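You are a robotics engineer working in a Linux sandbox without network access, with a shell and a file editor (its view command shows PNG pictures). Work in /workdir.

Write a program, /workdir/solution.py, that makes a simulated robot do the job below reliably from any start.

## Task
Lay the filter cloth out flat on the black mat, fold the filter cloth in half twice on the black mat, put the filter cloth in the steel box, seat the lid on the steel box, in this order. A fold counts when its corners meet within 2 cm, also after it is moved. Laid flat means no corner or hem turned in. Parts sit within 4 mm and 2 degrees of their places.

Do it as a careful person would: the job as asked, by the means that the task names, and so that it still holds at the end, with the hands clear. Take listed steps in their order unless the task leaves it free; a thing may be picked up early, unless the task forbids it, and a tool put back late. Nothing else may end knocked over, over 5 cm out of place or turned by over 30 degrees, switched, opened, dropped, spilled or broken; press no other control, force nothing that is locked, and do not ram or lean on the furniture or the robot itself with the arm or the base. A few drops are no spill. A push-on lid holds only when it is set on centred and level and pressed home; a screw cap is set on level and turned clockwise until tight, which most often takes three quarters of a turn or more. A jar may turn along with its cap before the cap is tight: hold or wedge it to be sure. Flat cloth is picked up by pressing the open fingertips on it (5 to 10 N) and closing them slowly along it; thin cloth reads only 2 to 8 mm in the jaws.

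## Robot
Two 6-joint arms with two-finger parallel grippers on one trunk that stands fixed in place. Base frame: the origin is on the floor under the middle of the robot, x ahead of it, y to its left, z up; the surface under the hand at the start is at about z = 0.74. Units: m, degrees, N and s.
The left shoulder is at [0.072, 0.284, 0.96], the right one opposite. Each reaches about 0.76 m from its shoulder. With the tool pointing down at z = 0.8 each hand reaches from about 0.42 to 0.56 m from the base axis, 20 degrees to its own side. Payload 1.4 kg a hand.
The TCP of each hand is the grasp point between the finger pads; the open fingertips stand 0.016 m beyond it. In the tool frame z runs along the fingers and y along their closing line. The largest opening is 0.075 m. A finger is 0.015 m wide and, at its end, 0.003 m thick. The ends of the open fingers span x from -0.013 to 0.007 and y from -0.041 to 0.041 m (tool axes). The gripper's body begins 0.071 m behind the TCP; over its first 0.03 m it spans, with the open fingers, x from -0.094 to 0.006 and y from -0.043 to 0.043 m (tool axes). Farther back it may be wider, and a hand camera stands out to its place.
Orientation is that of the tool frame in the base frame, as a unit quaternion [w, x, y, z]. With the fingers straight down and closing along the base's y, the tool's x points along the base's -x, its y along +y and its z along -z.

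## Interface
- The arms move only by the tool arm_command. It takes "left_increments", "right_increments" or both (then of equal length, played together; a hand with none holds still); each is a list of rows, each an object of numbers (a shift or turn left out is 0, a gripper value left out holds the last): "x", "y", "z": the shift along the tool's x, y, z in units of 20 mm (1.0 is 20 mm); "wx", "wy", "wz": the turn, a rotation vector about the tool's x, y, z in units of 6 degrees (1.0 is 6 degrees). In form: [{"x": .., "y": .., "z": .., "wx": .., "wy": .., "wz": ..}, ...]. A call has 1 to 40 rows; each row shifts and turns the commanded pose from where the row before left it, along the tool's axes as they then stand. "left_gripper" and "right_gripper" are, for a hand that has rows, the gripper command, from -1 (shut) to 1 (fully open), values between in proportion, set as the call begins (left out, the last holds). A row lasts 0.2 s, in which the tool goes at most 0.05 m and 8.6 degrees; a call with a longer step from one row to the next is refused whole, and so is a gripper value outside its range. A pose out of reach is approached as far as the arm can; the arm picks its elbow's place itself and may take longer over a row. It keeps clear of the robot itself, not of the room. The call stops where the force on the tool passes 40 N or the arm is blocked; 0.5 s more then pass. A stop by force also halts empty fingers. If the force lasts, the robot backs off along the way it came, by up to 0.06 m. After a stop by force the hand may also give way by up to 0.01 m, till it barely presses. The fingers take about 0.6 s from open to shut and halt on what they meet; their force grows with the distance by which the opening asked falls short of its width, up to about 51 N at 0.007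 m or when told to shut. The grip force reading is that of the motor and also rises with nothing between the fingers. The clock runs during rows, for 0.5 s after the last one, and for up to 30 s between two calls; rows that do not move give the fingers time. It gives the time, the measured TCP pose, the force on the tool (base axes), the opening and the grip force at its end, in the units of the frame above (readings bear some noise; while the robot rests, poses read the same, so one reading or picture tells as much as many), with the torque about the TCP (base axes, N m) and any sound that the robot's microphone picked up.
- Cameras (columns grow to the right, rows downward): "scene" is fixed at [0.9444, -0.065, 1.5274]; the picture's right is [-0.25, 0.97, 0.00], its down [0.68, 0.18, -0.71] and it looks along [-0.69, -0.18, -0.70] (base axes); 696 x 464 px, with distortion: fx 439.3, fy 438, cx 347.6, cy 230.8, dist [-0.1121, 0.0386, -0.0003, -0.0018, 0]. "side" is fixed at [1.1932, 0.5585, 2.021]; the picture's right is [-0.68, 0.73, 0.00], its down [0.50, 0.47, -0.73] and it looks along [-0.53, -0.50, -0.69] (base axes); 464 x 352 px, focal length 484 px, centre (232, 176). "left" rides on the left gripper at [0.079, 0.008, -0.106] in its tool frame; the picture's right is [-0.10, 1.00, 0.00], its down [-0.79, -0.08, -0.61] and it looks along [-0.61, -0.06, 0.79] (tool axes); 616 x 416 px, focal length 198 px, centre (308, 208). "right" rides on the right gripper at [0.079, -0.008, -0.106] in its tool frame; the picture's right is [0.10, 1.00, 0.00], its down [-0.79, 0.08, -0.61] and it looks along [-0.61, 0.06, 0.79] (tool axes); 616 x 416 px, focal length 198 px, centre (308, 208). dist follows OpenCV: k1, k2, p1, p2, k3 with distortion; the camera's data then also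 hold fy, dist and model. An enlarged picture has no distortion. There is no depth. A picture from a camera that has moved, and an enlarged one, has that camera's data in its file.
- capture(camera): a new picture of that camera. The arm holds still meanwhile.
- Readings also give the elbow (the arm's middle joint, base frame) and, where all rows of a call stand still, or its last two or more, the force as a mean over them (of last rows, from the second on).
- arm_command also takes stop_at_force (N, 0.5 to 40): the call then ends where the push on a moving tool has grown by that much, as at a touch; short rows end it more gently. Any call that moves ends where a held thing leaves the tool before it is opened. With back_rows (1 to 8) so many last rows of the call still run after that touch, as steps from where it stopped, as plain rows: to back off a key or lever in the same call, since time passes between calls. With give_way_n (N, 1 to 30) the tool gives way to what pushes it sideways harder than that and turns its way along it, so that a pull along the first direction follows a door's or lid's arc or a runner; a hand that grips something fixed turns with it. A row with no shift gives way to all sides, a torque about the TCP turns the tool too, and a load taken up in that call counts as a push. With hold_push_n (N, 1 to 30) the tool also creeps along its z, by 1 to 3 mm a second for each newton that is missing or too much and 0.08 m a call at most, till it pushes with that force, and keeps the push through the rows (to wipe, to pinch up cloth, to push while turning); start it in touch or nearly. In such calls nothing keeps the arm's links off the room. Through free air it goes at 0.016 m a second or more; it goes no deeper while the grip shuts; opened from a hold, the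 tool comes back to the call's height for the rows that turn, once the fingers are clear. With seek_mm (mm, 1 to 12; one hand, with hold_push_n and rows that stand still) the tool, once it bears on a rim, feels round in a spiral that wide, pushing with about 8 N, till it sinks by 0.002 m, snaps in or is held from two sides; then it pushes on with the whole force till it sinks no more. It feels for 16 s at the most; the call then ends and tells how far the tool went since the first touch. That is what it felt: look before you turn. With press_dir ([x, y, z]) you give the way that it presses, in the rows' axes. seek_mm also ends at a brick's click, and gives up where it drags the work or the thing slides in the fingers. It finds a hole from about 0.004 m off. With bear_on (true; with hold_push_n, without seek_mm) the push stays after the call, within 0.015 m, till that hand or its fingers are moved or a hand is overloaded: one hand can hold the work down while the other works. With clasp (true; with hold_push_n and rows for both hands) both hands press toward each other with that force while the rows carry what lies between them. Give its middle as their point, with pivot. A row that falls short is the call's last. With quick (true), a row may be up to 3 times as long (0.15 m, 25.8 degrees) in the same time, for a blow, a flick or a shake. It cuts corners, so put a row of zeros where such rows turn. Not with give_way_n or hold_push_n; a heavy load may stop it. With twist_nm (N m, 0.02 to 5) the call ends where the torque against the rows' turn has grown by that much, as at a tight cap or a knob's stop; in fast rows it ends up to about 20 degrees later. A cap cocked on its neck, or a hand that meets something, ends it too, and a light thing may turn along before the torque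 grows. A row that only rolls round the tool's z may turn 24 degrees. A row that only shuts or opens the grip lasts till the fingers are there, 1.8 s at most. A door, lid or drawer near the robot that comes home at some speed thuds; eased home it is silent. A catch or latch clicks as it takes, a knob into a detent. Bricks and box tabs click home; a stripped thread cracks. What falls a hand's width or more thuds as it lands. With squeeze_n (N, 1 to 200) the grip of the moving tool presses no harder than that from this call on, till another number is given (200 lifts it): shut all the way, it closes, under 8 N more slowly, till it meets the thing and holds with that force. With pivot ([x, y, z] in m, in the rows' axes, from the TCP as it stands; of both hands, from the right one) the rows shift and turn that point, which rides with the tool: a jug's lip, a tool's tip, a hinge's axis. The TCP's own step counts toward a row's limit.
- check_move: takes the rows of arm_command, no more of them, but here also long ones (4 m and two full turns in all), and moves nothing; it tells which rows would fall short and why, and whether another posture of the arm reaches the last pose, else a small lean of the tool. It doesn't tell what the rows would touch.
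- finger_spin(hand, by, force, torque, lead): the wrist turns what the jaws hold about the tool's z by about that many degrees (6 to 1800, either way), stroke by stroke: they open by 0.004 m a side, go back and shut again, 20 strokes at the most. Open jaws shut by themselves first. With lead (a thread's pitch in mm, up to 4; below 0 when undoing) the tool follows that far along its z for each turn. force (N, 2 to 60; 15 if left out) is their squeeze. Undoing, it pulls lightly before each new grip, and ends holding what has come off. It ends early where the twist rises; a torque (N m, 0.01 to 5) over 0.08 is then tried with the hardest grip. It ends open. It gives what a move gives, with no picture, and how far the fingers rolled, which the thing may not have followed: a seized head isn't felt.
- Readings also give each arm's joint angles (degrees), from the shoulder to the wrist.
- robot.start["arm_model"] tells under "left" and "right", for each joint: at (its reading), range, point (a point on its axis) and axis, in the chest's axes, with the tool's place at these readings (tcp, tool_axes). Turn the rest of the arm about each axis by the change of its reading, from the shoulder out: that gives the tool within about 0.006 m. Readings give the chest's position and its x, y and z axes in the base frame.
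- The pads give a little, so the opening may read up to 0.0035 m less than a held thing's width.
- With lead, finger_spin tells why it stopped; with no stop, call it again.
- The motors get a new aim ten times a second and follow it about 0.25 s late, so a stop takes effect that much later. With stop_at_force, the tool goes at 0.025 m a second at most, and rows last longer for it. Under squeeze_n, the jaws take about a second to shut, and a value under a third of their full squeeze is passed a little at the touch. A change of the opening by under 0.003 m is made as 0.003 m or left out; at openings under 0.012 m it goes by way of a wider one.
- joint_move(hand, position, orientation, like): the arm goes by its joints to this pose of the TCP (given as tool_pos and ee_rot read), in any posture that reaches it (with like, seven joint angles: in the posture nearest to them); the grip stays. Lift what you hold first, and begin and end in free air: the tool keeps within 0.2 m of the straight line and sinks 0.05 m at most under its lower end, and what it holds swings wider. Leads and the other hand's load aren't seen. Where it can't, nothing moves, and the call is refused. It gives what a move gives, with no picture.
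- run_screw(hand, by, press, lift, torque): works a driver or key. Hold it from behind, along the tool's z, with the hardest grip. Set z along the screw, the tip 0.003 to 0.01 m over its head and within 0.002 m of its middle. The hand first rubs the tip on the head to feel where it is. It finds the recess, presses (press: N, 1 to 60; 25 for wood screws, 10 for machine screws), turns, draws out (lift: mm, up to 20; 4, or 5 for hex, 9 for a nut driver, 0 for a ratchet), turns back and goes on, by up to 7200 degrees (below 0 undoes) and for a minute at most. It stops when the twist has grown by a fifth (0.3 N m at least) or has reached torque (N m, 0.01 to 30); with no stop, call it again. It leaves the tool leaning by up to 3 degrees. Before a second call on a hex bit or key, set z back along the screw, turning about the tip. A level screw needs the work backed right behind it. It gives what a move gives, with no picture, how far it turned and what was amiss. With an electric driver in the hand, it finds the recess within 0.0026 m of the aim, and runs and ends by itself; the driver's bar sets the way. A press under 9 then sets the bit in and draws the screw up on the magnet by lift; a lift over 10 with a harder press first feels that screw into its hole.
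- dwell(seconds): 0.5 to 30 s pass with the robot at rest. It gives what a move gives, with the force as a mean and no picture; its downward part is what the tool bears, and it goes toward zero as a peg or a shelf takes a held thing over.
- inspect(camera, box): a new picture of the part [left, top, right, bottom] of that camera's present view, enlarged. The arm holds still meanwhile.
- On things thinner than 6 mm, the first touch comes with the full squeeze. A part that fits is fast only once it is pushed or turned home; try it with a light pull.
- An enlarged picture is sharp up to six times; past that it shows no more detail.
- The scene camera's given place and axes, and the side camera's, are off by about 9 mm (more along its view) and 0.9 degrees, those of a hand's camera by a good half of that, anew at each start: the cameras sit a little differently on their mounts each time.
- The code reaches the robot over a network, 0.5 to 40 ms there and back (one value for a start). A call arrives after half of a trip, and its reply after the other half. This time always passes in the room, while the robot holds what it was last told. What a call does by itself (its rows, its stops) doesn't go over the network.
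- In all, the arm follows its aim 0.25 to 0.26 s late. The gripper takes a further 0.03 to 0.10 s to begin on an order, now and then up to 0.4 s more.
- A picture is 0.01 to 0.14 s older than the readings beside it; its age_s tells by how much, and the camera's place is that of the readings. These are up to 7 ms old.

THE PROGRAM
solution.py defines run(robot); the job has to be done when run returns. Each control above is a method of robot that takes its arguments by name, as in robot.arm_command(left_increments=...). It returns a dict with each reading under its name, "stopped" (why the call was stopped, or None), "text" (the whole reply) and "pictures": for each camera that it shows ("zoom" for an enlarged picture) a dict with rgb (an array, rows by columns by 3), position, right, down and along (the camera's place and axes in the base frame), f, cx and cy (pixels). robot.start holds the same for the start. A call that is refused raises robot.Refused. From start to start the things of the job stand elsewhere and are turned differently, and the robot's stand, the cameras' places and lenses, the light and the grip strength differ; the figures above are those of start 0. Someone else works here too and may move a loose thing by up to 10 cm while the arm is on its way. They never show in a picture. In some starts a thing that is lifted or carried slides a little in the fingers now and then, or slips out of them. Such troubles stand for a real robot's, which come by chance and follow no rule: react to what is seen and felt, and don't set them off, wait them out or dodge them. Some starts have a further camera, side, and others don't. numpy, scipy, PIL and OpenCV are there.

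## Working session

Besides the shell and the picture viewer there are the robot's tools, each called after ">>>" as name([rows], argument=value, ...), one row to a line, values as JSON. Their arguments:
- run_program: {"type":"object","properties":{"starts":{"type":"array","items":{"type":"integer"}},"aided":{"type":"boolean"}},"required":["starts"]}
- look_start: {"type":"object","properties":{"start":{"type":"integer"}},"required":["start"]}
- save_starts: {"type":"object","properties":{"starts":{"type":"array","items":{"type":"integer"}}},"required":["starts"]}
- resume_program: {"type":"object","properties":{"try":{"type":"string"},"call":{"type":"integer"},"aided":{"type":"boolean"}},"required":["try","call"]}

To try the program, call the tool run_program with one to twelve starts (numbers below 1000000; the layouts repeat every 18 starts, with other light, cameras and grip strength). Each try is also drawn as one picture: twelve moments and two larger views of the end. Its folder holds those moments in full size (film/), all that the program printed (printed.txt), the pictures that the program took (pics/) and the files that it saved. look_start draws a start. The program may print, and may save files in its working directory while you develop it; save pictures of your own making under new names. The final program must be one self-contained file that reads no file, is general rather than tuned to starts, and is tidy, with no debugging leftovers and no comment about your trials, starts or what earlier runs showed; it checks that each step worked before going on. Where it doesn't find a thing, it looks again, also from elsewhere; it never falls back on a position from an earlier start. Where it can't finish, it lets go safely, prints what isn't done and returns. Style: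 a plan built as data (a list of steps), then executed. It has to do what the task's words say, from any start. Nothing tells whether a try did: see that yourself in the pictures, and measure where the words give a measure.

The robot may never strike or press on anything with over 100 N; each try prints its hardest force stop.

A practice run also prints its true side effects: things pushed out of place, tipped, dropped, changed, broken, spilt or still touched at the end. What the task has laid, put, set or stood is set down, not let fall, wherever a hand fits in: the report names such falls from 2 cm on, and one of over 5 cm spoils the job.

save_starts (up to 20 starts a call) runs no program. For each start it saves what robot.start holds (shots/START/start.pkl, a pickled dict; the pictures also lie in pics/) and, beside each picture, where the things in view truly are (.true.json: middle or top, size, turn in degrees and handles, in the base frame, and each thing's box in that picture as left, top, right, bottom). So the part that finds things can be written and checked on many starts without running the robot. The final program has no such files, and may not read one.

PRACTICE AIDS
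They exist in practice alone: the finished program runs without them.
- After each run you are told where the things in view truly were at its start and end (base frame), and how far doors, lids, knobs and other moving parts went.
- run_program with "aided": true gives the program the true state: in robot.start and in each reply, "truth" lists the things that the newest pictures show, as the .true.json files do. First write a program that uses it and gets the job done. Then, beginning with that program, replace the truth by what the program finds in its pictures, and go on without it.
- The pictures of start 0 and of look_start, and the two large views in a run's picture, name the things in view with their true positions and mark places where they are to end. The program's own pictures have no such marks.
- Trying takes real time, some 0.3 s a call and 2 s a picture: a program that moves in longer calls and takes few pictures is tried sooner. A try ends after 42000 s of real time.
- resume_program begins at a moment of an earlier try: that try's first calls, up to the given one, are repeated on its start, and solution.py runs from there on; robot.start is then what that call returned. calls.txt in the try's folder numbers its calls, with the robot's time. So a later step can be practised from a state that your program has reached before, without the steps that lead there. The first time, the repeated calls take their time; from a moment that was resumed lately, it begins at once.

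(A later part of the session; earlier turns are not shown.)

View /workdir/dev/t.png

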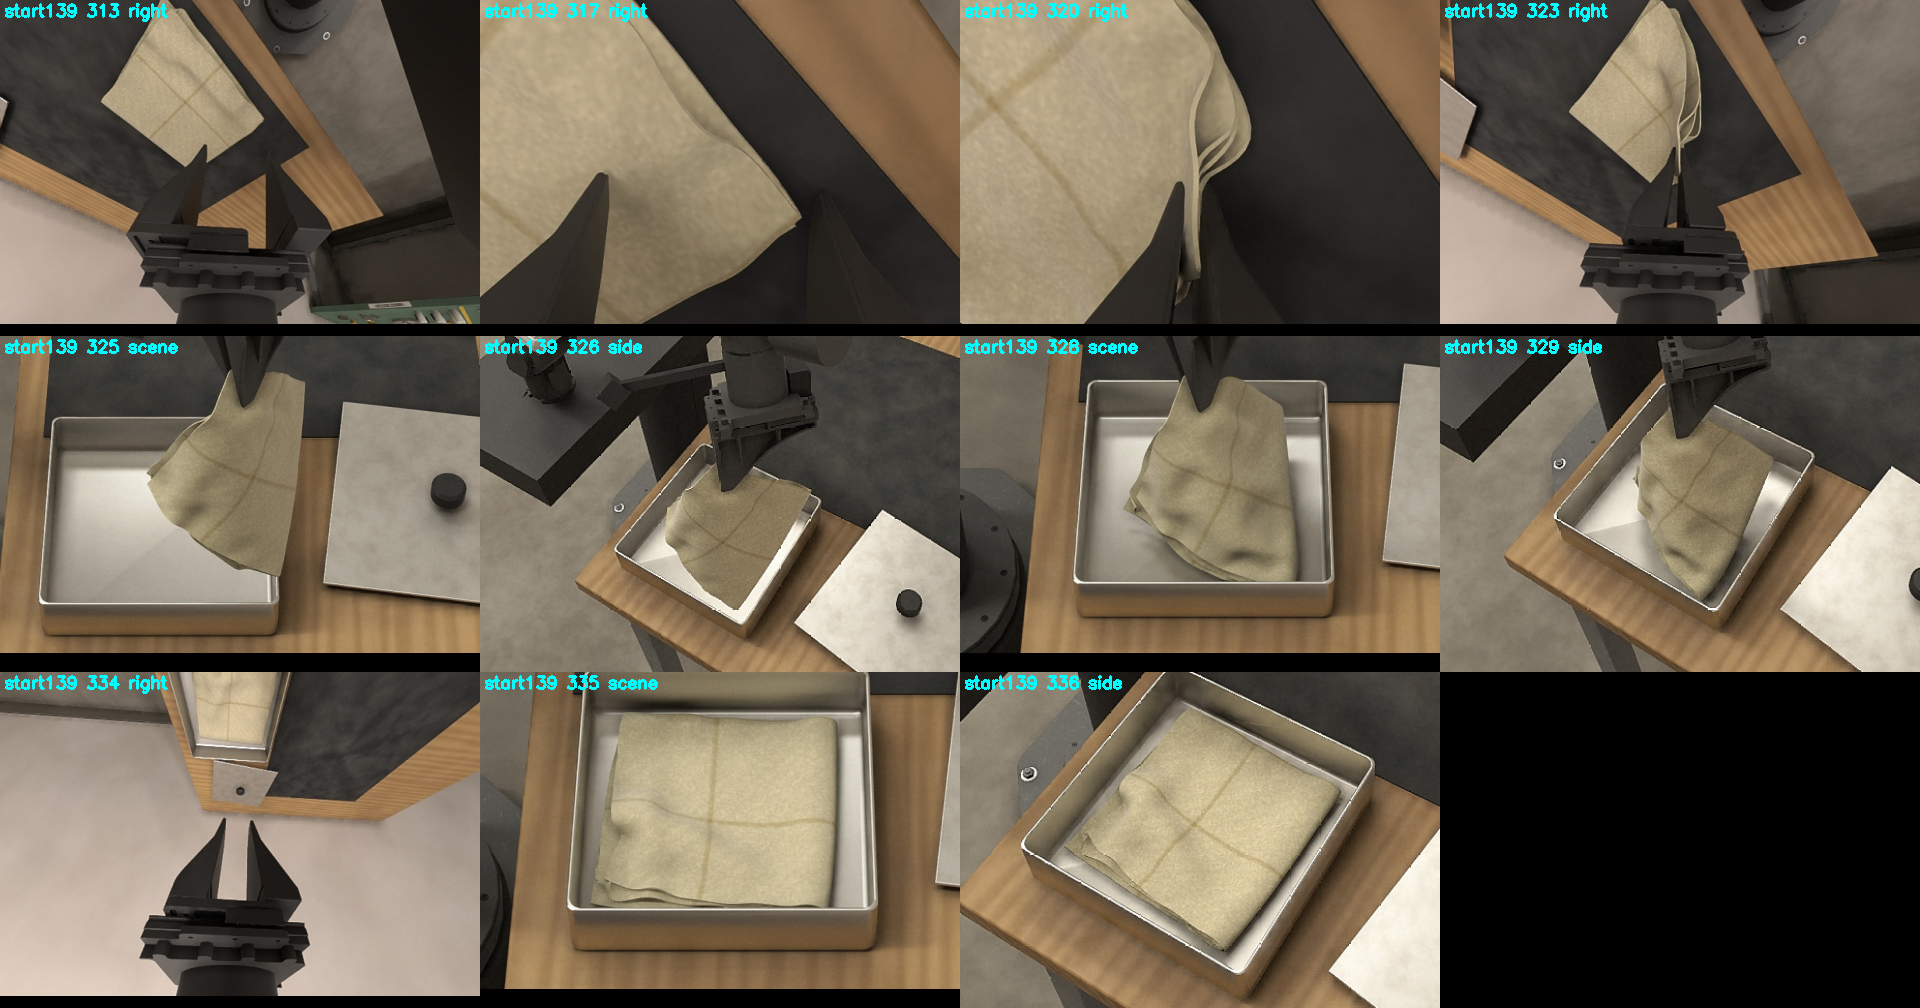

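```bash
cd /workdir && cat src/d_motion.py; grep -n "class Square" -A28 src/*.py | cut -d- -f3-
```

```text
# ---------------------------------------------------------------- motion

JOINT_SIGNS = {'left': np.array([-1, 1, 1, 1, 1, 1]), 'right': np.array([1, 1, 1, 1, -1, -1])}
JOINT_STIFFNESS = np.array([80., 80, 80, 10, 10, 10])
JOINT_EASE = np.array([1, 1, 1, 0.5, 0.3, 0.3])
OPEN = 0.075
ROW_TIME = 0.2
GRIPPER_BALLS = np.array([[-0.044, 0, -0.12, 0.04], [-0.066, 0, -0.085, 0.045], [-0.022, 0, -0.085, 0.045],
                          [0.04, 0, -0.105, 0.014], [0.085, 0, -0.112, 0.021], [-0.02, 0, -0.045, 0.032],
                          [-0.008, 0, -0.015, 0.02], [-0.003, 0, 0.005, 0.012]])
PLATE = np.array([[-0.09, -0.432, 0.795], [0.161, 0.432, 0.858]])
PLATE_MARGINS = np.array([0.017, 0.015, 0.017, 0.017, 0.034, 0.035, 0.015, 0.016, 0.038, 0.038, 0.048])
ARM_GAP = 0.02
ELBOW_SPARE = rad(37)


def grip_axes(facing, tilt=0.0, tilt_heading=None):
    """Tool axes with the camera looking along facing, and the fingers tilted toward tilt_heading."""
    toward = facing if tilt_heading is None else tilt_heading
    return turn(-tilt * np.r_[left_of(direction(toward)), 0]) @ about_z(facing) @ FINGERS_DOWN


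def gap_between(balls, others):
    return (norm(balls[:, None, :3] - others[:, :3], axis=2) - balls[:, 3:] - others[:, 3]).min()


def tip_jacobian(q):
    def tip(angles):
        tcp, axes = chain(angles)[3:]
        return tcp + axes @ TCP_TO_TIP
    return np.array([(tip(q + 1e-4 * e) - tip(q)) / 1e-4 for e in np.eye(6)]).T


class Hand:
    """One arm, addressed by the true pose of the point between its fingertips."""

    def __init__(self, name, survey, start, obstacles):
        self.name, self.survey, self.obstacles = name, survey, obstacles
        self.read(start)
        self.aim = self.q.copy()
        self.goal = self.q.copy()
        self.load, self.support, self.burden = np.zeros(6), np.zeros(6), 0.0
        self.opening, self.astray = OPEN, False

    def read(self, reply):
        angles = np.array(reply[self.name + '_joint angles'])[[0, 1, 3, 4, 5, 6]]
        self.q = rad(angles - [0, 0, 0, 0, 90, 0]) * JOINT_SIGNS[self.name]
        self.width = reply[self.name + '_grip_width']
        self.force = self.survey.stand()[1] @ reply[self.name + '_wrist_force']

    @property
    def foot(self):
        return self.survey.foot_pose(self.name)[0]

    def pose(self, q=None):
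        tcp, axes = self.survey.tool_pose(self.name, self.q if q is None else q)
        return tcp + axes @ TCP_TO_TIP, axes

    @property
    def tip(self):
        return self.pose()[0]

    def joints(self, tip, axes):
        return self.survey.joints_for(self.name, tip - axes @ TCP_TO_TIP, axes)

    def crowding(self, q):
        """How far each part of the hand intrudes on the room kept round the robot, the table and the things on it."""
        balls = self.balls(q)[-11:]
        shift, swing = self.survey.stand()
        centres = (balls[:, :3] - shift) @ swing
        gaps = [norm(centres - np.clip(centres, *PLATE), axis=1) - balls[:, 3] - PLATE_MARGINS,
                norm(balls[3:, :2] - self.foot[:2], axis=1) - balls[3:, 3] - 0.07,
                balls[:-3, 2] - balls[:-3, 3] - MAT_Z - 0.015]
        gaps += [thing.gaps(balls[:-2]) - 0.013 for thing in self.obstacles.values()]
        return np.maximum(-np.concatenate(gaps), 0)

    def can_take(self, q, intrusion=0.0):
        return joint_room(q) > rad(2) and self.crowding(q).max() <= intrusion

    def reach(self, tip, axes, guess=None, hinge=None):
        """Joint angles that put the fingertips there, the axes turned as little as need be, and that about the hinge."""
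        def misfit(q):
            place, actual = self.pose(q)
            error = turn_vector(actual @ axes.T)
            error = error if hinge is None else error - 0.7 * (error @ hinge) * hinge
            return np.r_[(place - tip) / 0.0005, error / rad(10), self.crowding(q) / 0.001]

        low, high = JOINT_LOW + rad(2), JOINT_HIGH - rad(2)
        low[2] = np.interp(tip[2] - MAT_Z, [0.035, 0.08], [low[2], ELBOW_SPARE + rad(2)])  # a stretched arm shakes
        q = self.joints(tip, axes)
        guess = q if guess is None else guess
        if self.can_take(q) and q[2] > low[2] and abs(q[5] - guess[5]) < np.pi:
            return q
        return least_squares(misfit, np.clip(guess, low + 0.01, high - 0.01), bounds=(low, high), ftol=1e-3,
                             max_nfev=60).x

    def shifted(self, q, tip):
        """Joint angles near these that bring the fingertips to this place nearby."""
        for _ in range(3):
            slopes = self.survey.foot_pose(self.name)[1] @ tip_jacobian(q) * JOINT_EASE
            step = slopes.T @ np.linalg.solve(slopes @ slopes.T + 1e-4 * np.eye(3), tip - self.pose(q)[0])
            q = np.clip(q + JOINT_EASE * step, JOINT_LOW - rad(2), JOINT_HIGH + rad(2))
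        return q

    def outward(self, xy):
        return heading(np.asarray(xy)[:2] - self.foot[:2])

    def balls(self, q=None):
        """Balls (x, y, z, radius) that cover the arm; the last eight are the hand."""
        q = (self.q if q is None else q) + self.survey.x[self.survey.part[self.name]][:6]
        elbow, joint, wrist, tcp, axes = chain(q)
        motor = wrist + 0.055 * np.cross(about_z(q[0])[:, 1], unit(joint - wrist))
        centres = np.vstack([np.linspace(0 * elbow, elbow, 6), np.linspace(elbow, joint, 6), wrist, motor,
                             tcp + GRIPPER_BALLS[:, :3] @ axes.T])
        foot, lean = self.survey.foot_pose(self.name)
        return np.c_[foot + centres @ lean.T, np.r_[np.full(14, 0.042), GRIPPER_BALLS[:, 3]]]

    def fingers(self, q, opening):
        """Balls that cover the fingers at this opening."""
        tip, axes = self.pose(q)
        return np.array([np.r_[tip + axes @ [x, side * (opening / 2 + y), z], radius] for side in (1, -1)
                         for x, y, z, radius in ((0, 0, -0.006, 0.008), (-0.004, 0.002, -0.024, 0.012),
                                                 (-0.01, 0.004, -0.045, 0.018))])

    def bearing(self, force, q=None):
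        """The joint offsets with which the fingertips exert this force."""
        return tip_jacobian(self.q if q is None else q).T @ (self.survey.stand()[1].T @ force) / JOINT_STIFFNESS

    def aims_along(self, path, load):
        """Joint aims that make the sticking joints follow the path, bear the hand's burden and end with this load."""
        usual = stiction(self.q)
        lead = np.clip(self.aim - self.q - self.load - self.support, -1.8 * usual, 1.8 * usual)
        ways = first_ways = np.sign(lead)
        surplus = np.maximum(np.abs(lead) - usual, -rad(0.15)) * (np.abs(lead) > 0.6 * usual) * (not self.load.any())
        driven, last, aims = np.zeros(6, bool), self.q, []
        for k, q in enumerate(path):
            moves, presses = np.abs(q - last) > rad(0.1), np.abs(load) > 0.5 * usual
            ways = np.where(presses, np.sign(load), np.where(moves, np.sign(q - last), ways))
            driven, last = driven | moves | presses, np.where(moves, q, last)
            kept = (ways == first_ways) * (np.abs(q - self.q) < rad(15)) * ~presses
            lead = lead + driven * np.clip(ways * (stiction(q) + kept * surplus) - lead, -rad(1.6), rad(1.6))
            share = min((k + 1) / max(len(path) - 1, 1), 1)
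            self.support = self.bearing(self.burden * UP, q) if self.burden else np.zeros(6)
            aims.append(q + lead + self.support + self.load + share * (load - self.load))
        return aims


def row_between(before, after):
    """The row that leads from one set of joint angles to another."""
    (tcp, axes), (next_tcp, next_axes) = chain(before)[3:], chain(after)[3:]
    numbers = np.r_[axes.T @ (next_tcp - tcp) / 0.02, turn_vector(axes.T @ next_axes) / rad(6)]
    return dict(zip(('x', 'y', 'z', 'wx', 'wy', 'wz'), numbers.tolist()))


def row_length(before, after):
    """That row's share of the longest step allowed."""
    numbers = list(row_between(before, after).values())
    return max(norm(numbers[:3]) * 0.02 / 0.049, norm(numbers[3:]) * 6 / 8.4)


def short_steps(before, after):
    """The way between two sets of joint angles for each hand, cut into steps that a row can make."""
    parts = int(np.ceil(max(row_length(a, b) for a, b in zip(before, after))))
    if parts <= 1:
        return [after]
    stops = np.linspace(before, after, parts + 1)
    return [step for a, b in zip(stops, stops[1:]) for step in short_steps(a, b)]


def paced(path):
    """The path (steps by hands by joints), slowed where it is fast and eased in and out."""
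    lengths = np.array([max(max(row_length(a, b) for a, b in zip(before, after)), np.abs(after - before).max() / rad(13))
                        for before, after in zip(path, path[1:])])
    gone = np.cumsum(lengths) - lengths / 2
    allowed = np.minimum(np.sqrt(0.04 + np.minimum(0.5 * gone, 0.22 * (lengths.sum() - gone))), 0.86)
    times = np.r_[0, np.cumsum(np.maximum(lengths / allowed, 1))]
    return interp1d(times, path, axis=0)(np.linspace(0, times[-1], int(np.ceil(times[-1] - 0.01)) + 1))


class Rig:
    """Both arms and all cameras."""

    def __init__(self, robot, survey):
        self.robot, self.survey, self.obstacles, self.time = robot, survey, {}, 0.0
        self.left, self.right = self.hands = [Hand(name, survey, robot.start, self.obstacles) for name in HANDS]

    def other(self, hand):
        return self.right if hand is self.left else self.left

    def hidden(self, view):
        """Where the robot may stand between the camera and the table."""
        mask = np.uint8(~view.clear_of_gripper())
        shift, swing = self.survey.stand()
        plate = np.array([[x, y, z] for x in np.linspace(*PLATE[:, 0], 3) for y in np.linspace(*PLATE[:, 1], 9)
                          for z in PLATE[:, 2]]) @ swing.T + shift
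        plate = plate[(plate - view.place) @ view.axes[:, 2] > 0.05]
        if len(plate):
            cv2.fillConvexPoly(mask, cv2.convexHull(np.int32(view.project(plate))), 1)
        for hand in self.hands:
            for ball in hand.balls()[:0 if hand.name == view.camera else None]:
                depth = (ball[:3] - view.place) @ view.axes[:, 2]
                if depth > 0.1:
                    radius = (ball[3] + 0.022) * view.focal[0] * norm(ball[:3] - view.place) / depth ** 2
                    cv2.circle(mask, tuple(int(n) for n in view.project(ball[:3])), int(radius), 1, -1)
        return mask > 0

    def read(self, reply):
        for hand in self.hands:
            hand.read(reply)
        self.time = reply['time_s']
        return reply

    def anchor(self, hand):
        """Make the pose where the hand is its commanded pose, which is unknown after a row fell short."""
        q = hand.q.copy()
        tcp, axes = chain(q)[3:]
        angles = np.degrees(q * JOINT_SIGNS[hand.name]) + [0, 0, 0, 0, 90, 0]
        with suppress(self.robot.Refused):
            self.read(self.robot.joint_move(hand=hand.name, position=(self.survey.foot[hand.name] + tcp).tolist(),
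                                            orientation=np.roll(Rotation.from_matrix(axes).as_quat(), 1).tolist(),
                                            like=np.insert(angles, 2, 0).tolist()))
            hand.aim, hand.astray = q, False
        note('anchor', hand.name, not hand.astray)

    def command(self, steps, **arguments):
        """One call that leads the hands' aims through these steps; its reply, and the number of rows that ran."""
        for hand, aims in steps.items():
            arguments[hand.name + '_increments'] = [row_between(a, b) for a, b in zip([hand.aim] + aims, aims)]
        reply = self.read(self.robot.arm_command(**arguments))
        short = dict(re.findall(r'(\w+) hand out of reach.*?row (\d+)', reply['text'])) if len(steps) == 2 else {}
        count = min([len(aims)] + [int(row) for row in short.values()])
        for hand, aims in steps.items():
            hand.aim, hand.astray = aims[count - 1], hand.astray or hand.name in short
            if reply['stopped']:
                hand.aim, hand.goal, hand.astray = hand.q.copy(), hand.q.copy(), False
                hand.load, hand.support = np.zeros(6), np.zeros(6)
            adrift = hand.opening > 0 and np.abs(hand.aim - hand.q - hand.load).max() > rad(4)
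            if (hand.astray or adrift) and hand.tip[2] > MAT_Z + 0.025:
                self.anchor(hand)
        return reply, count

    def set_jaws(self, openings):
        for hand, opening in openings.items():
            hand.opening = opening
        return {hand.name + '_gripper': float(2 * opening / OPEN - 1) for hand, opening in openings.items()}

    def play(self, paths, openings=None, loads=None, **options):
        """Run joint paths of equal length; False if the robot stopped short of their end."""
        hands, aims = list(paths), []
        path = paced(np.stack([[hand.q] + list(paths[hand]) for hand in hands], 1))
        for k, hand in enumerate(hands):
            load = (loads or {}).get(hand, np.zeros(6))
            aims.append(hand.aims_along(list(path[1:, k]) + [path[-1, k]], load))
            hand.goal, hand.load = path[-1, k], load
        steps = [np.array([hand.aim for hand in hands])]
        for step in np.stack(aims, 1):
            steps += short_steps(steps[-1], step)
        steps, jaws, setbacks = steps[1:], self.set_jaws(openings or {}), 0
        while steps:
            chunk = (short_steps(np.array([hand.aim for hand in hands]), steps[0]) + steps[1:])
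            reply, count = self.command({hand: [step[k] for step in chunk[:40]] for k, hand in enumerate(hands)},
                                        **jaws, **options)
            setbacks += count < len(chunk[:40])
            if reply['stopped'] or 'meet the other arm' in reply['text'] or setbacks > 3:
                return False
            steps, jaws = chunk[count:], {}
        return True

    def skirt(self, before, after, depth=3):
        """The step from one set of joint angles to the next, with more stops where it would cut close by something."""
        middle = {hand: (before[hand] + q) / 2 for hand, q in after.items()}
        cutting = [hand for hand, q in middle.items() if hand.crowding(q).max() > 0.007]
        if not cutting or not depth:
            return [after]
        for hand in cutting:
            place = (hand.pose(before[hand])[0] + hand.pose(after[hand])[0]) / 2
            middle[hand] = hand.reach(place, hand.pose(middle[hand])[1], middle[hand])
        if any(hand.crowding(middle[hand]).max() > 0.007 for hand in cutting):
            return [after]
        return self.skirt(before, middle, depth - 1) + self.skirt(middle, after, depth - 1)

    def trace(self, routes, speed, rows=1, arcs=False):
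        """Joint paths that lead the fingertips in step through lists of joint angles, straight or round the shoulder."""
        steps = [{hand: hand.q for hand in routes}]
        stops = {hand: [(hand.pose(q)[0], q) for q in [hand.q] + route] for hand, route in routes.items()}
        for k in range(len(next(iter(routes.values())))):
            legs = {hand: stop[k] + stop[k + 1] for hand, stop in stops.items()}
            count = max(max(norm(end - tip) / (speed * ROW_TIME), np.abs(end_q - q).max() / rad(12))
                        for tip, q, end, end_q in legs.values())
            for share in np.linspace(0, 1, max(int(np.ceil(count)), rows) + 1)[1:]:
                step = {}
                for hand, (tip, q, end, end_q) in legs.items():
                    place = tip + share * (end - tip)
                    if arcs:
                        radii = norm(np.array([tip, end])[:, :2] - hand.foot[:2], axis=1)
                        place[:2] = hand.foot[:2] + np.interp(share, [0, 1], radii) * direction(hand.outward(place))
                    step[hand] = hand.shifted(q + share * (end_q - q), place)
                    if share < 1 and hand.crowding(step[hand]).max() > 0.003:
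                        step[hand] = hand.reach(place, hand.pose(step[hand])[1], step[hand])
                steps += self.skirt(steps[-1], step)
        return {hand: [step[hand] for step in steps[1:]] for hand in routes}

    def line(self, routes, speed=0.2, rows=1, **extras):
        return self.play(self.trace(routes, speed, rows), **extras)

    def swing(self, goals, **extras):
        """Go to these joint angles by the shortest way."""
        count = int(max(np.abs(q - hand.q).max() / rad(12) for hand, q in goals.items())) + 2
        return self.play({hand: np.linspace(hand.q, q, count)[1:] for hand, q in goals.items()}, **extras)

    def travel(self, goals, **extras):
        """Go through free air to these joint angles, one hand waiting for the other where they would meet."""
        paths = self.trace({hand: [q] for hand, q in goals.items()}, 0.25, arcs=True)
        count = len(next(iter(paths.values())))
        balls = [[hand.balls(q) for q in [hand.q] + paths.get(hand, [hand.q] * count)] for hand in self.hands]

        def steps(wait):
            return np.clip(np.arange(count + abs(wait) + 1)[:, None] - np.maximum([wait, -wait], 0), 0, count)

        def gap(wait):
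            return min(gap_between(balls[0][i], balls[1][j]) for i, j in steps(wait))

        wait = max((0, -count // 2, count // 2, -count, count), key=lambda wait: min(gap(wait), ARM_GAP))
        went = self.play({hand: [([hand.q] + paths[hand])[k] for k in ks[1:]]
                          for hand, ks in zip(self.hands, steps(wait).T) if hand in goals}, **extras)
        return went or all(norm(hand.tip - hand.pose(q)[0]) < 0.035 for hand, q in goals.items())

    def settle(self, hands, within=0.003, tries=2):
        """Nudge the joints until the fingertips rest where they were last sent."""
        for _ in range(tries):
            astray = [hand for hand in hands if norm(hand.tip - hand.pose(hand.goal)[0]) > within]
            if astray:
                self.play({hand: [hand.goal] for hand in astray})

    def grip(self, openings, rows=2, **options):
        """Set the fingers' openings while the arms keep their aim."""
        self.command({hand: [hand.aim] * rows for hand in openings}, **self.set_jaws(openings), **options)

    def rest(self, seconds):
        self.read(self.robot.dwell(seconds=seconds))

    def look(self, camera):
        """A new picture; that of a hand camera is fitted to the mat."""
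        for pause in (0, 1.0):
            if pause:
                self.rest(pause)
            view = self.survey.view(camera, self.robot.capture(camera=camera)['pictures'][camera])
            view.registered = camera not in HANDS or self.survey.register(view)
            if view.registered:
                break
        view.hidden = self.hidden(view)
        return view

    def glance(self, hand):
        """A new picture of a hand's camera, placed by the arm's readings alone."""
        return self.survey.view(hand.name, self.robot.capture(camera=hand.name)['pictures'][hand.name])

    def zoom(self, view, points, margin=0.0):
        """An enlarged picture, from where the view was taken, of the part round these points."""
        spots = np.array([point + margin * np.array([x, y, 0]) for point in points for x in (-1, 1) for y in (-1, 1)])
        pixels, size = view.project(spots), np.array(view.rgb.shape[1::-1])
        span = size * np.clip((np.ptp(pixels, axis=0) / size).max(), 1 / 6, 1)
        corner = np.clip((pixels.min(0) + pixels.max(0) - span) / 2, 0, size - span)
        box = [int(n) for n in np.r_[corner, corner + span]]
        close = self.survey.view(view.camera, self.robot.inspect(camera=view.camera, box=box)['pictures']['zoom'])
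        close.place, close.axes = view.place, view.axes
        close.hidden = self.hidden(close)
        return close

    def fixed_views(self, points, margin=0.0):
        """Enlarged pictures of these points from the cameras that stand in the room."""
        return [self.zoom(self.survey.view(*start), points, margin) for start in self.survey.fixed.items()]

    def close_views(self, hands, points, margin):
        """Enlarged pictures of these points from the cameras in the room and those of these hands."""
        return self.fixed_views(points, margin) + [self.zoom(self.look(hand.name), points, margin) for hand in hands]
src/a_geometry.py:77:class Square:
    """A square block: its middle, the heading of one side, half its side, and the height and slope of its top."""

    def __init__(self, middle, yaw, half, height=0.0, slope=(0.0, 0.0)):
        self.middle, self.yaw, self.half, self.height = np.array(middle[:2]), wrap(yaw, np.pi / 2), half, height
        self.slope = np.array(slope)

    def top(self, xy):
        """The points of its top's plane over these places."""
        return np.concatenate([xy, MAT_Z + self.height + (xy - self.middle) @ self.slope[:, None]], -1)

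    def local(self, points):
        return (np.asarray(points)[..., :2] - self.middle) @ about_z(self.yaw)[:2, :2]

    def corners(self):
        return self.middle + self.half * np.array([[1, 1], [-1, 1], [-1, -1], [1, -1]]) @ about_z(-self.yaw)[:2, :2]

    def outside(self, points):
        """How far the points lie outside the square, seen from above; negative inside."""
        beyond = np.abs(self.local(points)) - self.half
        return norm(np.maximum(beyond, 0), axis=-1) + np.minimum(beyond.max(-1), 0)

    def gaps(self, balls):
        """How far each ball (x, y, z, radius) is from the walls."""
        return np.hypot(self.outside(balls), np.maximum(balls[:, 2] - MAT_Z - self.height, 0)) - balls[:, 3]


# ---------------------------------------------------------------- arm kinematics
```

```bash
cd /workdir && cat src/f_cloth_vision.py; grep -n "def stage_fold" -A12 dev/*.py | grep -v "^dev/x" | head -40; cat dev/build.py
```

```text
# ---------------------------------------------------------------- seeing the cloth

TABLE_GRID = Grid((-0.30, -0.47), (0.37, 0.50), 0.001)


def disc(radius):
    return cv2.getStructuringElement(cv2.MORPH_ELLIPSE, (2 * radius + 1,) * 2)


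def largest_patch(mask):
    """The outline of the mask's largest patch as (row, column) cells, and the patch with its holes filled."""
    outlines = cv2.findContours(np.uint8(mask), cv2.RETR_EXTERNAL, cv2.CHAIN_APPROX_NONE)[0]
    filled = np.zeros(mask.shape, np.uint8)
    if not outlines:
        return np.zeros((0, 2)), filled > 0
    outline = max(outlines, key=cv2.contourArea)
    return outline[:, 0, ::-1], cv2.drawContours(filled, [outline], 0, 1, -1) > 0


def table_pixels(view):
    """Where the view shows the table top or what lies on it."""
    rows, columns = view.rgb.shape[:2]
    pixels = np.stack(np.meshgrid(np.arange(2, columns, 4), np.arange(2, rows, 4)), -1)
    xy = view.on_plane(pixels)[..., :2]
    on_table = (xy @ SIDE_NORMALS[:, :2].T < TABLE_SIDES + [-0.005, 0.03, 0.03, 0]).all(-1)
    return cv2.resize(np.uint8(on_table), (columns, rows), interpolation=cv2.INTER_NEAREST) > 0


def cloth_pixels(view):
    """Where the view shows the cloth: bright, and of a hue that no blend of wood and grey has."""
    logs = np.log(cv2.GaussianBlur(view.rgb.astype(np.float32), (0, 0), 2.0) + 4)
    tint = logs[..., :2] - logs[..., 1:] - view.white
    hue, light = tint[..., 1] - 1.47 * tint[..., 0], view.logs[..., 1]
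    usable = table_pixels(view) & (view.rgb[..., 2] < 246)
    plain = usable & (hue < 0.055)
    if plain.sum() > 2000:
        hue = hue - np.median(hue[plain])
    hued = usable & (hue > 0.045) & (tint[..., 1] > 0.08) & ((view.rgb[..., 0] < 248) | (tint[..., 1] < 0.25))
    sure = cv2.erode(np.uint8(hued), disc(4)) > 0
    if sure.sum() < 30:
        return np.zeros(light.shape, bool)
    level = np.percentile(light[sure], 60)
    dark = plain & (light < level - 0.5) & view.grey() & ~view.hidden
    floor = np.median(light[dark]) + 0.2 if dark.sum() > 2000 else level - 0.7
    core = cv2.morphologyEx(np.uint8(hued & (light > floor)), cv2.MORPH_OPEN, disc(2))
    rim = ((cv2.dilate(core, disc(3)) > 0) & (light > np.maximum(cv2.dilate(light, disc(3)) - 0.42, floor))
           & (view.tint()[..., 0] < 0.14) & (tint[..., 1] > 0.09))
    mask = np.uint8(rim | (cv2.erode(core, disc(3)) > 0))
    return cv2.medianBlur(cv2.morphologyEx(mask, cv2.MORPH_CLOSE, disc(2)), 3) > 0


class Outline:
    """The cloth's outline on the mat's plane, as points a millimetre apart, counter-clockwise."""

    def __init__(self, mask):
        cells, self.mask = largest_patch(mask)
        self.area = self.mask.sum() * TABLE_GRID.step ** 2
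        self.points = np.zeros((0, 2))
        if self.area > 5e-4:
            xy = gaussian_filter1d(TABLE_GRID.place(cells), 1.0, axis=0, mode='wrap')
            xy = xy if cv2.contourArea(np.float32(xy), True) > 0 else xy[::-1]
            along = np.r_[0, np.cumsum(norm(np.diff(xy, axis=0), axis=1))]
            self.points = np.stack([np.interp(np.arange(0, along[-1], 0.001), along, c) for c in xy.T], 1)
            self.middle = TABLE_GRID.place(np.argwhere(self.mask).mean(0))

    def peaks(self, arm, widest):
        """Where the outline, taken at this scale, turns left most sharply."""
        if len(self.points) < 4 * arm:
            return []
        ahead, behind = (unit(np.roll(self.points, -k, 0) - self.points) for k in (arm, -arm))
        angles = np.arctan2((left_of(ahead) * behind).sum(1), (ahead * behind).sum(1)) % (2 * np.pi)
        return np.flatnonzero((angles == minimum_filter1d(angles, arm, mode='wrap')) & (angles < widest))

    def square_corner(self, index):
        """The corner that the sides round this point of the outline would make, were its tip not turned."""
        def fitted(wider, missing):
            rough = Corner(np.roll(self.points, -index, 0), 36 + 2 * wider, 80 + 2 * wider, 1.5 * missing)
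            start = self.nearest(self.crossing(rough.xy, rough.inward))
            return Corner(np.roll(self.points, -start, 0), 27 + wider, 70 + wider, missing)

        corner = fitted(0, 0.02)
        if corner.doubt < 6 or len(self.points) < 900:
            return corner
        return min(corner, fitted(22, 0.04), key=lambda corner: corner.doubt)

    @cached_property
    def corners(self):
        """The pointed places of the outline, and the square corners whose tips stand up or are turned in."""
        pointed = [Corner(np.roll(self.points, -k, 0), 4, 32, 0.001) for k in self.peaks(22, rad(135))]
        cropped = [self.square_corner(k) for k in self.peaks(55, rad(122))]
        corners = []
        for corner in sorted(pointed + [c for c in cropped if c.doubt < 7 and c.blunt > 0.003], key=lambda c: c.doubt):
            if all(norm(corner.xy - other.xy) > 0.03 for other in corners):
                corners.append(corner)
        return corners

    def nearest(self, xy):
        return int(norm(self.points - xy, axis=1).argmin())

    def crossing(self, xy, along):
        """The place nearest to xy where the outline crosses the line through it."""
        aside = np.abs((self.points - xy) @ left_of(along))
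        return self.points[(norm(self.points - xy, axis=1) + 10 * aside).argmin()]

    def bulge(self, start, end, skip=0.0):
        """How far the outline strays from the straight line between two of its places, the shorter way round."""
        first, last = sorted((self.nearest(start), self.nearest(end)))
        arc = min(self.points[first:last + 1], np.vstack([self.points[last:], self.points[:first + 1]]), key=len)
        middle = np.minimum(norm(arc - start, axis=1), norm(arc - end, axis=1)) >= skip
        return np.abs((arc[middle] - start) @ left_of(unit(end - start))).max(initial=0)

    def squared(self, way):
        """The direction of the side that runs most nearly that way, taking the outline for a rectangle."""
        if len(self.points) < 300:
            raise Failed('the cloth is not in view')
        angle = rad(cv2.minAreaRect(np.float32(self.points))[2])
        return direction(heading(way) + wrap(angle - heading(way), np.pi / 2))

    def quad(self, ahead):
        """The outline's corners near-left, far-left, far-right and near-right, taking it for a rectangle."""
        ahead = self.squared(ahead)
        return [self.square_corner((self.points @ (a * ahead + b * left_of(ahead))).argmax())
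                for a, b in ((-1, 1), (1, 1), (1, -1), (-1, -1))]


class Corner:
    """A corner of an outline that starts there: where its sides meet, how much of its tip is missing, how sure it is."""

    def __init__(self, points, first, last, missing):
        sides, anchors, wobble = [], [], 0
        for stretch in (points[first:last], points[-first:-last:-1]):
            anchor, way = stretch.mean(0), np.linalg.svd(stretch - stretch.mean(0))[2][0]
            wobble = max(wobble, np.abs((stretch - anchor) @ left_of(way)).max())
            sides.append(way * np.sign(way @ (stretch[-1] - stretch[0])))
            anchors.append(anchor)
        steps = np.linalg.lstsq(np.transpose([sides[0], -sides[1]]), anchors[1] - anchors[0], rcond=None)[0]
        crossing = anchors[0] + steps[0] * sides[0]
        self.inward = unit(sides[0] + sides[1])
        tip = min(np.vstack([points[:last], points[-last:]]), key=lambda xy: xy @ self.inward)
        self.blunt = max((tip - crossing) @ self.inward, 0)
        self.xy = tip if self.blunt == 0 else crossing if self.blunt < missing + 0.003 else points[0]
        self.handle = self.xy + max((points[0] - self.xy) @ self.inward - 0.012, 0) * self.inward
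        self.angle = np.arccos(np.clip(sides[0] @ sides[1], -1, 1))
        self.doubt = (((self.angle - np.pi / 2) / rad(12)) ** 2 + (max(self.blunt - missing, 0) / 0.0015) ** 2
                      + (wobble / 0.0015) ** 2 + missing / 0.01)


def cloth_outline(views):
    """The outline of what some view shows as cloth and no view shows as bare."""
    cloth, bare = False, False
    for view in views:
        pixels, light = cloth_pixels(view), view.logs[..., 1]
        pale = ~pixels & ~view.wood() & (light > (np.median(light[pixels]) - 0.3 if pixels.any() else np.inf))
        unknown = view.hidden | (cv2.dilate(cv2.erode(np.uint8(pale), disc(2)), disc(4)) > 0)
        shown = cv2.morphologyEx(np.uint8(TABLE_GRID.draw(view, pixels, MAT_Z + 0.001) > 0.5), cv2.MORPH_CLOSE, disc(9))
        filled, known = largest_patch(shown)[1], TABLE_GRID.draw(view, ~unknown, MAT_Z + 0.001) > 0.9
        cloth, bare = cloth | filled, bare | known & ~filled & (shown == 0)
    return Outline(cv2.morphologyEx(np.uint8(cloth & ~bare), cv2.MORPH_OPEN, disc(1)))


def twill(view, outline, ahead):
    """Which way the ribs of the open cloth's weave slant: above zero where it is limp from near right to far left."""
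    ahead, steps = outline.squared(ahead), np.arange(-0.125, 0.125, 0.001)
    spots = outline.middle + steps[:, None, None] * ahead + steps[:, None] * left_of(ahead)
    light = view.sample(view.logs.mean(2), view.project(np.dstack([spots, np.full(spots.shape[:2], MAT_Z + 0.002)])))
    light = light - cv2.GaussianBlur(light, (0, 0), 6)

    def ribs(angle):
        waves = [cv2.getGaborKernel((49, 49), 8, angle, 10, 1, phase, cv2.CV_32F) for phase in (0, np.pi / 2)]
        return np.median(np.hypot(*[cv2.filter2D(light, -1, wave) for wave in waves]))

    return np.log(ribs(np.pi / 4) / ribs(-np.pi / 4))


def printed_line(views, xy, along, stretch, height, reach):
    """The point abreast of xy on the line that is printed along this stretch from it; None if none shows."""
    across = np.arange(-reach - 0.006, reach + 0.006, 0.0005)
    spots = xy + np.linspace(*stretch, 17)[:, None, None] * along + across[:, None] * left_of(along)
    offsets = []
    for view in views:
        pixels = view.project(np.dstack([spots, np.full(spots.shape[:2], MAT_Z + height)]))
        if view.inside(pixels).all() and not view.sample(np.uint8(view.hidden), pixels).any():
            blue = gaussian_filter1d(view.sample(view.logs[..., 2] - view.logs[..., 0], pixels).mean(0), 2)
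            dip = np.minimum(blue[:-24], blue[24:]) - blue[12:-12]
            offsets += [across[12 + dip.argmax()]] if dip.max() > 0.012 else []
    return xy + np.median(offsets) * left_of(along) if offsets else None
dev/dry18.py:6:def stage_fold(*a): pass
dev/dry18.py-7-def caught(s): return True
dev/dry18.py-8-for n in map(int,A):
dev/dry18.py-9-  for sd in (1,-1):
dev/dry18.py-10-    r,rig=make(n); job=Job(rig); site=job.site; job.box,job.lid=rig.obstacles['box'],rig.obstacles['lid']; job.look(MAT_FOCUS); c=folding_place(job)-[CLOTH_SIDE/2,0]; r.report('s')
dev/dry18.py-11-    def go(f,o,tag):
dev/dry18.py-12-        job.cloth=NOW[0]=o; rig.time=r.t=0
dev/dry18.py-13-        try: f(job)
dev/dry18.py-14-        except Failed as e: print('  FAILED',e)
dev/dry18.py-15-        free_hands(job); job.look(MAT_FOCUS); r.report(tag)
dev/dry18.py-16-    S=poly(c+np.array([(0,-.081),(.324,-.081),(.324,.081),(0,.081)])); P=poly(c+np.array([(0,-.081),(.16,-.081),(.16,.081),(0,.081)]))
dev/dry18.py-17-    corners_now=lambda:np.c_[c+np.array([(0,sd*.081)]*2+[(.324,sd*.081)]*2),np.zeros(4)]
dev/dry18.py-18-    go(hem_trials,S,'hem'); go(fold_checked,S,'f2')
--
dev/dry19.py:6:def stage_fold(*a): pass
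dev/dry19.py-7-def peek_state(s): s.true=True; s.up=RNG[0].random()<.6
dev/dry19.py-8-for n in map(int,A):
dev/dry19.py-9-  for sd in (1,):
dev/dry19.py-10-    r,rig=make(n); job=Job(rig); site=job.site; job.box,job.lid=rig.obstacles['box'],rig.obstacles['lid']; job.look(MAT_FOCUS); c=folding_place(job)-[CLOTH_SIDE/2,0]; r.report('s'); h=.16
dev/dry19.py-11-    def go(f,o,tag):
dev/dry19.py-12-        job.cloth=NOW[0]=o; rig.time=r.t=0
dev/dry19.py-13-        try: f(job)
dev/dry19.py-14-        except Failed as e: print('  FAILED',e)
dev/dry19.py-15-        free_hands(job); job.look(MAT_FOCUS); r.report(tag)
dev/dry19.py-16-    go(spread_cloth,poly([(-.07,.26),(-.2,.37),(-.08,.45),(.02,.36)]),'trail')
dev/dry19.py-17-    go(spread_cloth,rect(site,-h,h,-h,h),'sq'); go(peek_trials,rect(site,-h,h,-h,h),'peeks'); go(fold_once,rect(site,-h,h,-h,h),'f1')
dev/dry19.py-18-    S=poly(c+np.array([(0,-.081),(.324,-.081),(.324,.081),(0,.081)])); P=poly(c+np.array([(0,-.081),(.16,-.081),(.16,.081),(0,.081)]))
--
dev/dry21.py:4:def stage_fold(tag,scoops):
dev/dry21.py-5-    h=scoops[0].hand; t,A=h.pose(); print('   ',tag,(t-[0,0,MAT_Z]).round(3),'z',A[:,2].round(2),'q',np.degrees(h.q).round())
dev/dry21.py-6-for n in map(int,A):
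dev/dry21.py-7-    r,rig=make(n); job=Job(rig); job.box,job.lid=rig.obstacles['box'],rig.obstacles['lid']; job.hem_side=1; c=folding_place(job)-[CLOTH_SIDE/2,0]
dev/dry21.py-8-    job.cloth=NOW[0]=poly(c+np.array([(0,-.081),(.16,-.081),(.16,.081),(0,.081)])); job.look(MAT_FOCUS); r.report(str(n))
dev/dry21.py-9-    first_trial(job); job.look(MAT_FOCUS); r.report('first')
dev/dry21.py-10-    c=np.array([max(job.site.middle[0]-.11,-.11),.03])+.012*direction(rad(-45)); job.cloth=NOW[0]=poly(c+np.array([(-.08,-.081),(.08,-.081),(.08,.081),(-.08,.081)]))
dev/dry21.py-11-    box_cloth(job); job.look(STEEL_FOCUS); r.report('second')
--
dev/dry22.py:3:def stage_fold(tag,scoops):
dev/dry22.py-4-    h=scoops[0].hand; t,A=h.pose(); print('   ',tag,(t-[0,0,MAT_Z]).round(3),'z',A[:,2].round(2),'y',A[:,1].round(2),'q',np.degrees(h.q).round())
dev/dry22.py-5-for n in map(int,A):
# build.py exp.py [run_dir call]...  -> dev solution ; build.py final -> final solution
import sys,glob,pickle,base64,zlib
src=''.join(open(f).read() for f in sorted(glob.glob('/workdir/src/[a-y]_*.py')))
if sys.argv[1]=='final':
    out=''.join(l for l in (src+open('/workdir/src/z_run.py').read()).splitlines(True) if not l.lstrip().startswith(('note(','stage(','stage_')))
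else:
    res=None
    if len(sys.argv)>2:
        R=[]
        for run,n in zip(sys.argv[2::2],map(int,sys.argv[3::2])):
            D=pickle.load(open(f'/workdir/runs/{run}/log.pkl','rb'))
            st={k:v for k,v in D['start'].items() if k not in('pictures','text')}; T={t['name']:t for t in st.get('truth') or []}
            for e in D['log']:
                if e['n']<=n: st.update({k:v for k,v in e['reply'].items() if k not in('pictures','text')}); T.update({t['name']:t for t in e['reply'].get('truth') or []})
            st['truth']=list(T.values())
            if 'mat' not in st: st['mat']=next((t for t in D['start'].get('truth',[]) if t['name']=='black mat'),None)
            R.append((n,D['states'][n],st))
        res=base64.b64encode(zlib.compress(pickle.dumps(R))).decode()
    out=src+open('/workdir/dev/harness.py').read()+f'RESUME={res!r}\n'+open('/workdir/dev/xl.py').read()+open('/workdir/dev/xc.py').read()+open('/workdir/dev/xs.py').read()+open(sys.argv[1]).read()
compile(out,'s','exec');open('/workdir/solution.py','w').write(out)
```

```bash
cd /workdir && cat dev/xc.py dev/xs.py | cut -c1-200 | head -70; grep -n "####\|fold plan\|== area\|shape\|limp" runs/041_start178/notes.txt | tail -22 | cut -c1-220; cat dev/load.py | head -50
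```

```text
def flat_truth(job):
    t=fresh_truth('filter cloth'); C=to_mat(SPY[0],t['own_corners']); D=np.sort([norm(C[i]-C[j]) for i in range(4) for j in range(i)])
    note('flaw',float(flaw(job.cloth,job.site)))
    return t['lies_open']>=.97 and D[0]>.3 and job.cloth.quad(job.site.ahead) is not None
def attempt(job,name,act,focus,look=True):
    note('####',name,1); ok=True
    try: act(job)
    except (Failed,job.rig.robot.Refused) as e: print(f'{name}: {e}'); ok=False
    if look or not ok: free_hands(job); job.look(focus)
    return ok
def corners_now():
    return to_mat(SPY[0],fresh_truth('filter cloth')['own_corners'])-[0,0,MAT_Z]
def snap(rig,tag,point,margin=.12,hands=()):
    n=SPY[0].n+1; rig.fixed_views([point],margin)
    for h in hands: rig.glance(h)
    C=corners_now(); note('  snap',tag,f'pic{n}',C,'D',np.sort([norm(C[i]-C[j]) for i in range(4) for j in range(i)]),'tips',*[h.tip-[0,0,MAT_Z] for h in rig.hands],'w',[round(h.width*1e4) for h in ri
def resumed_job(spy,rig,focus=MAT_FOCUS):
    job=Job(rig); job.box=true_square(spy,'steel box',BOX_HALF,BOX_RIM); job.lid=true_lid(); job.lid.half=LID_HALF; job.lid.height=max(job.lid.height,.008)
    hands=[rig.look(h.name) for h in rig.hands]; steel=rig.fixed_views([at(STEEL_FOCUS)],0.28)
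    job.views=hands+rig.fixed_views([at(focus)],.25); job.cloth=cloth_outline(job.views); job.track(steel+hands)
    return job
REC=[]; RNG=[np.random.default_rng(0)]
def stage_fold(tag,scoops):
    rig=SPY[0].rig; snap(rig,tag,np.mean([s.hand.tip for s in scoops],0)*[1,1,0]+[0,0,MAT_Z+.03],.2,[s.hand for s in scoops])
def vary(s,**k):
    for a,v in k.items(): setattr(s,a,v[RNG[0].integers(len(v))] if isinstance(v,tuple) else v)
    s.aim_at(s.xy); return s
def stage_scoop(tag,scoops):
    spy=SPY[0]
    for s in scoops:
        if isinstance(s,LinePinch): continue
        if tag=='down':
            s.rec=dict(kind=getattr(s,'name',type(s).__name__),hand=s.hand.name,**{k:getattr(s,k) for k in 'xy bisector inward layers opening step lead slide press narrowest tilt facing swing middle p
        d=s.rec[tag]=dict(pose=s.hand.pose(),w=s.hand.width,F=s.hand.force.copy(),q=s.hand.q.copy(),n=spy.n)
        if tag!='ready' and (s.layers>1 or tag!='shut'):
            spy.inspect(camera=s.hand.name,box=[218,120,398,242]); d['pic']=spy.n
            if spy.truth: d['C']=to_mat(spy,fresh_truth('filter cloth')['own_corners'])
            if tag in('held','high') and 'C' in d:
                t,A=d['pose']; k=np.argsort(norm(d['C']-t,axis=1))[:s.layers]; r=s.rec
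                note(f"   {tag} {r['kind']} {s.hand.name[0]} sw{np.degrees(s.swing):.0f} op{s.opening*1e3:.0f} st{s.step*1e3:.1f} ld{s.lead*1e3:.0f} sl{s.slide} | w{s.hand.width*1e4:.0f} z{(t[2]-MAT_Z
def caught(s):
    d=s.rec.get('high') or s.rec['held']; t,A=d['pose']; k=np.argsort(norm(d['C']-t,axis=1))[:s.layers]; L=(d['C'][k]-t)@A
    return (d['C'][k][:,2]>t[2]-.006).all() and (np.abs(L[:,1])<.007).all()
def undo(rig,scoops):
    home={s:s.pinch-((s.pinch-s.xy)@s.inward-.015)*s.inward for s in scoops}
    rig.line({s.hand:[s.pose(.004,home[s],1)] for s in scoops},speed=.06)
    rig.grip({s.hand:.016 for s in scoops})
    rig.line({s.hand:[s.pose(.005,home[s]-.024*s.inward),s.pose(.04,home[s]-.024*s.inward)] for s in scoops},speed=.08)
105:[311 366s] shape [325, 326] fill 2.068
107:[311 366s] #### fold the cloth in half 1
108:[311 366s]   limp False False hem 1 plans 1
134:[372 446s] == area 0.0494 open 0.510 top 0.765 [[-215, 134, 2], [-212, 132, 1], [117, 130, 1], [104, 136, 3]] D [4, 14, 316, 319, 329, 332]
135:[372 446s] shape [160, 331] fill 0.977
136:[372 446s] shape [160, 331] fill 1.954
137:[372 446s] shape [160, 331] fill 0.977
138:[372 446s] #### fold the cloth in half again 1
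139:[372 446s] fold plan inf [-201, 116] [-191, -11]
141:[379 450s] == area 0.0493 open 0.510 top 0.765 [[-215, 134, 2], [-212, 132, 1], [117, 130, 1], [104, 136, 3]] D [4, 14, 316, 319, 329, 332]
142:[379 450s] shape [160, 332] fill 1.952
143:[379 450s] shape [160, 332] fill 0.976
144:[379 450s] #### fold the cloth in half again 2
145:[379 450s] fold plan inf [-199, 117] [-192, -11]
147:[386 452s] == area 0.0494 open 0.510 top 0.765 [[-215, 134, 2], [-212, 132, 1], [117, 130, 1], [104, 136, 3]] D [4, 14, 316, 319, 329, 332]
148:[386 452s] shape [160, 330] fill 1.952
149:[386 452s] shape [160, 330] fill 0.976
150:[386 452s] #### fold the cloth in half again 3
151:[386 452s] fold plan inf [-198, 117] [-193, -11]
153:[393 454s] == area 0.0494 open 0.510 top 0.765 [[-215, 134, 2], [-212, 132, 1], [117, 130, 1], [104, 136, 3]] D [4, 14, 316, 319, 329, 332]
154:[393 454s] #### spread the cloth out 8
163:[421 493s] == area 0.0313 open 0.350 top 0.767 [[-202, 229, 18], [-199, 208, 11], [-71, -80, 1], [-89, -49, 7]] D [22, 36, 280, 300, 315, 336]
import sys,pickle,json,time,glob
for f in sorted(glob.glob('/workdir/src/[a-y]_*.py')): exec(compile(open(f).read(),f,'exec'))
np.set_printoptions(precision=3,suppress=True,linewidth=200)
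class Log:
    """views of a logged run"""
    def __init__(s,name):
        s.D=pickle.load(open(f'/workdir/runs/{name}/log.pkl','rb')); s.log=s.D['log']; s.by={e['n']:e for e in s.log}
    def survey(s,n):
        k=min(k for k in s.D['states'] if k>=n); sv=Survey.__new__(Survey); sv.__dict__.update(pickle.loads(s.D['states'][k]['survey'])); sv.fixed={k:{**v,'rgb':np.zeros(v['rgb'],np.uint8)} for k,v in getattr(sv,'fixed',{}).items()}; return sv
    def pics(s): return [(e['n'],e['name'],e['args']['camera']) for e in s.log if e['name'] in('capture','inspect')]
    def view(s,n,register=True):
        e=s.by[n]; cam=e['args']['camera']; p=dict(next(iter(e['reply']['pictures'].values())))
        p['rgb']=cv2.imdecode(np.frombuffer(p['rgb'],np.uint8),1)[:,:,::-1]
        sv=s.survey(n); v=sv.view(cam,p)
        if cam in HANDS and register:
            if e['name']=='capture': v.registered=sv.register(v)
            else:
                m=max(k for k,nm,c in s.pics() if k<n and nm=='capture' and c==cam); w=s.view(m); v.place,v.axes=w.place,w.axes
        v.hidden=s.rig(n,sv).hidden(v)
        return v
    def rig(s,n,sv=None):
        st=dict(s.D['start'])
        for e in s.log:
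            if e['n']<=n: st.update({k:v for k,v in e['reply'].items() if k.startswith(('left_','right_'))})
        r=type('R',(),dict(start=st)); return Rig(r,sv or s.survey(n))
    def looks(s):
        'groups of pictures taken without a move between'
        out=[];cur=[]
        for e in s.log:
            if e['name'] in('capture','inspect'): cur.append(e['n'])
            elif cur: out.append(cur);cur=[]
        return out+([cur] if cur else [])
    def rounds(s):
        return [ns for ns in s.looks() if s.by[ns[0]]['name']=='inspect' and s.by[ns[-1]]['name']=='capture' and len(ns)>=3]
    def corners(s,ns):
        T=next((t for t in map(s.truth,ns) if t),None); return None if T is None else s.to_mat(T['own_corners'])
    def truth(s,n,name='filter cloth'):
        T=s.by[n]['reply'].get('truth') or []; return next((t for t in T if t['name']==name),None)
    def to_mat(s,p):
        m=s.D['extra']['mat'] if s.D.get('extra') else next(t for t in s.D['start']['truth'] if t['name']=='black mat')
        return (np.array(p,float)-[m['top'][0],m['top'][1],0])@about_z(rad(m['yaw']+90))
def sheet(ims,cols,out='/workdir/dev/t.png',w=None):
    if w: ims=[cv2.resize(i,(w,int(round(w*i.shape[0]/i.shape[1]))),interpolation=cv2.INTER_AREA) for i in ims]
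    H=max(i.shape[0] for i in ims); W=max(i.shape[1] for i in ims)
    ims=[np.pad(i,((0,H-i.shape[0]),(0,W-i.shape[1]),(0,0))) for i in ims]
    while len(ims)%cols: ims.append(np.zeros_like(ims[0]))
    cv2.imwrite(out,np.vstack([np.hstack(ims[k:k+cols]) for k in range(0,len(ims),cols)])[:,:,::-1])
def top(v,o=None,C=None,low=(-.26,-.24),high=(.24,.46),cs=True):
    g=TABLE_GRID; im=np.ascontiguousarray(g.draw(v,v.rgb,MAT_Z+.001).astype(np.uint8))
    P=lambda p:tuple(int(round(k)) for k in g.cell(p)[::-1])
```

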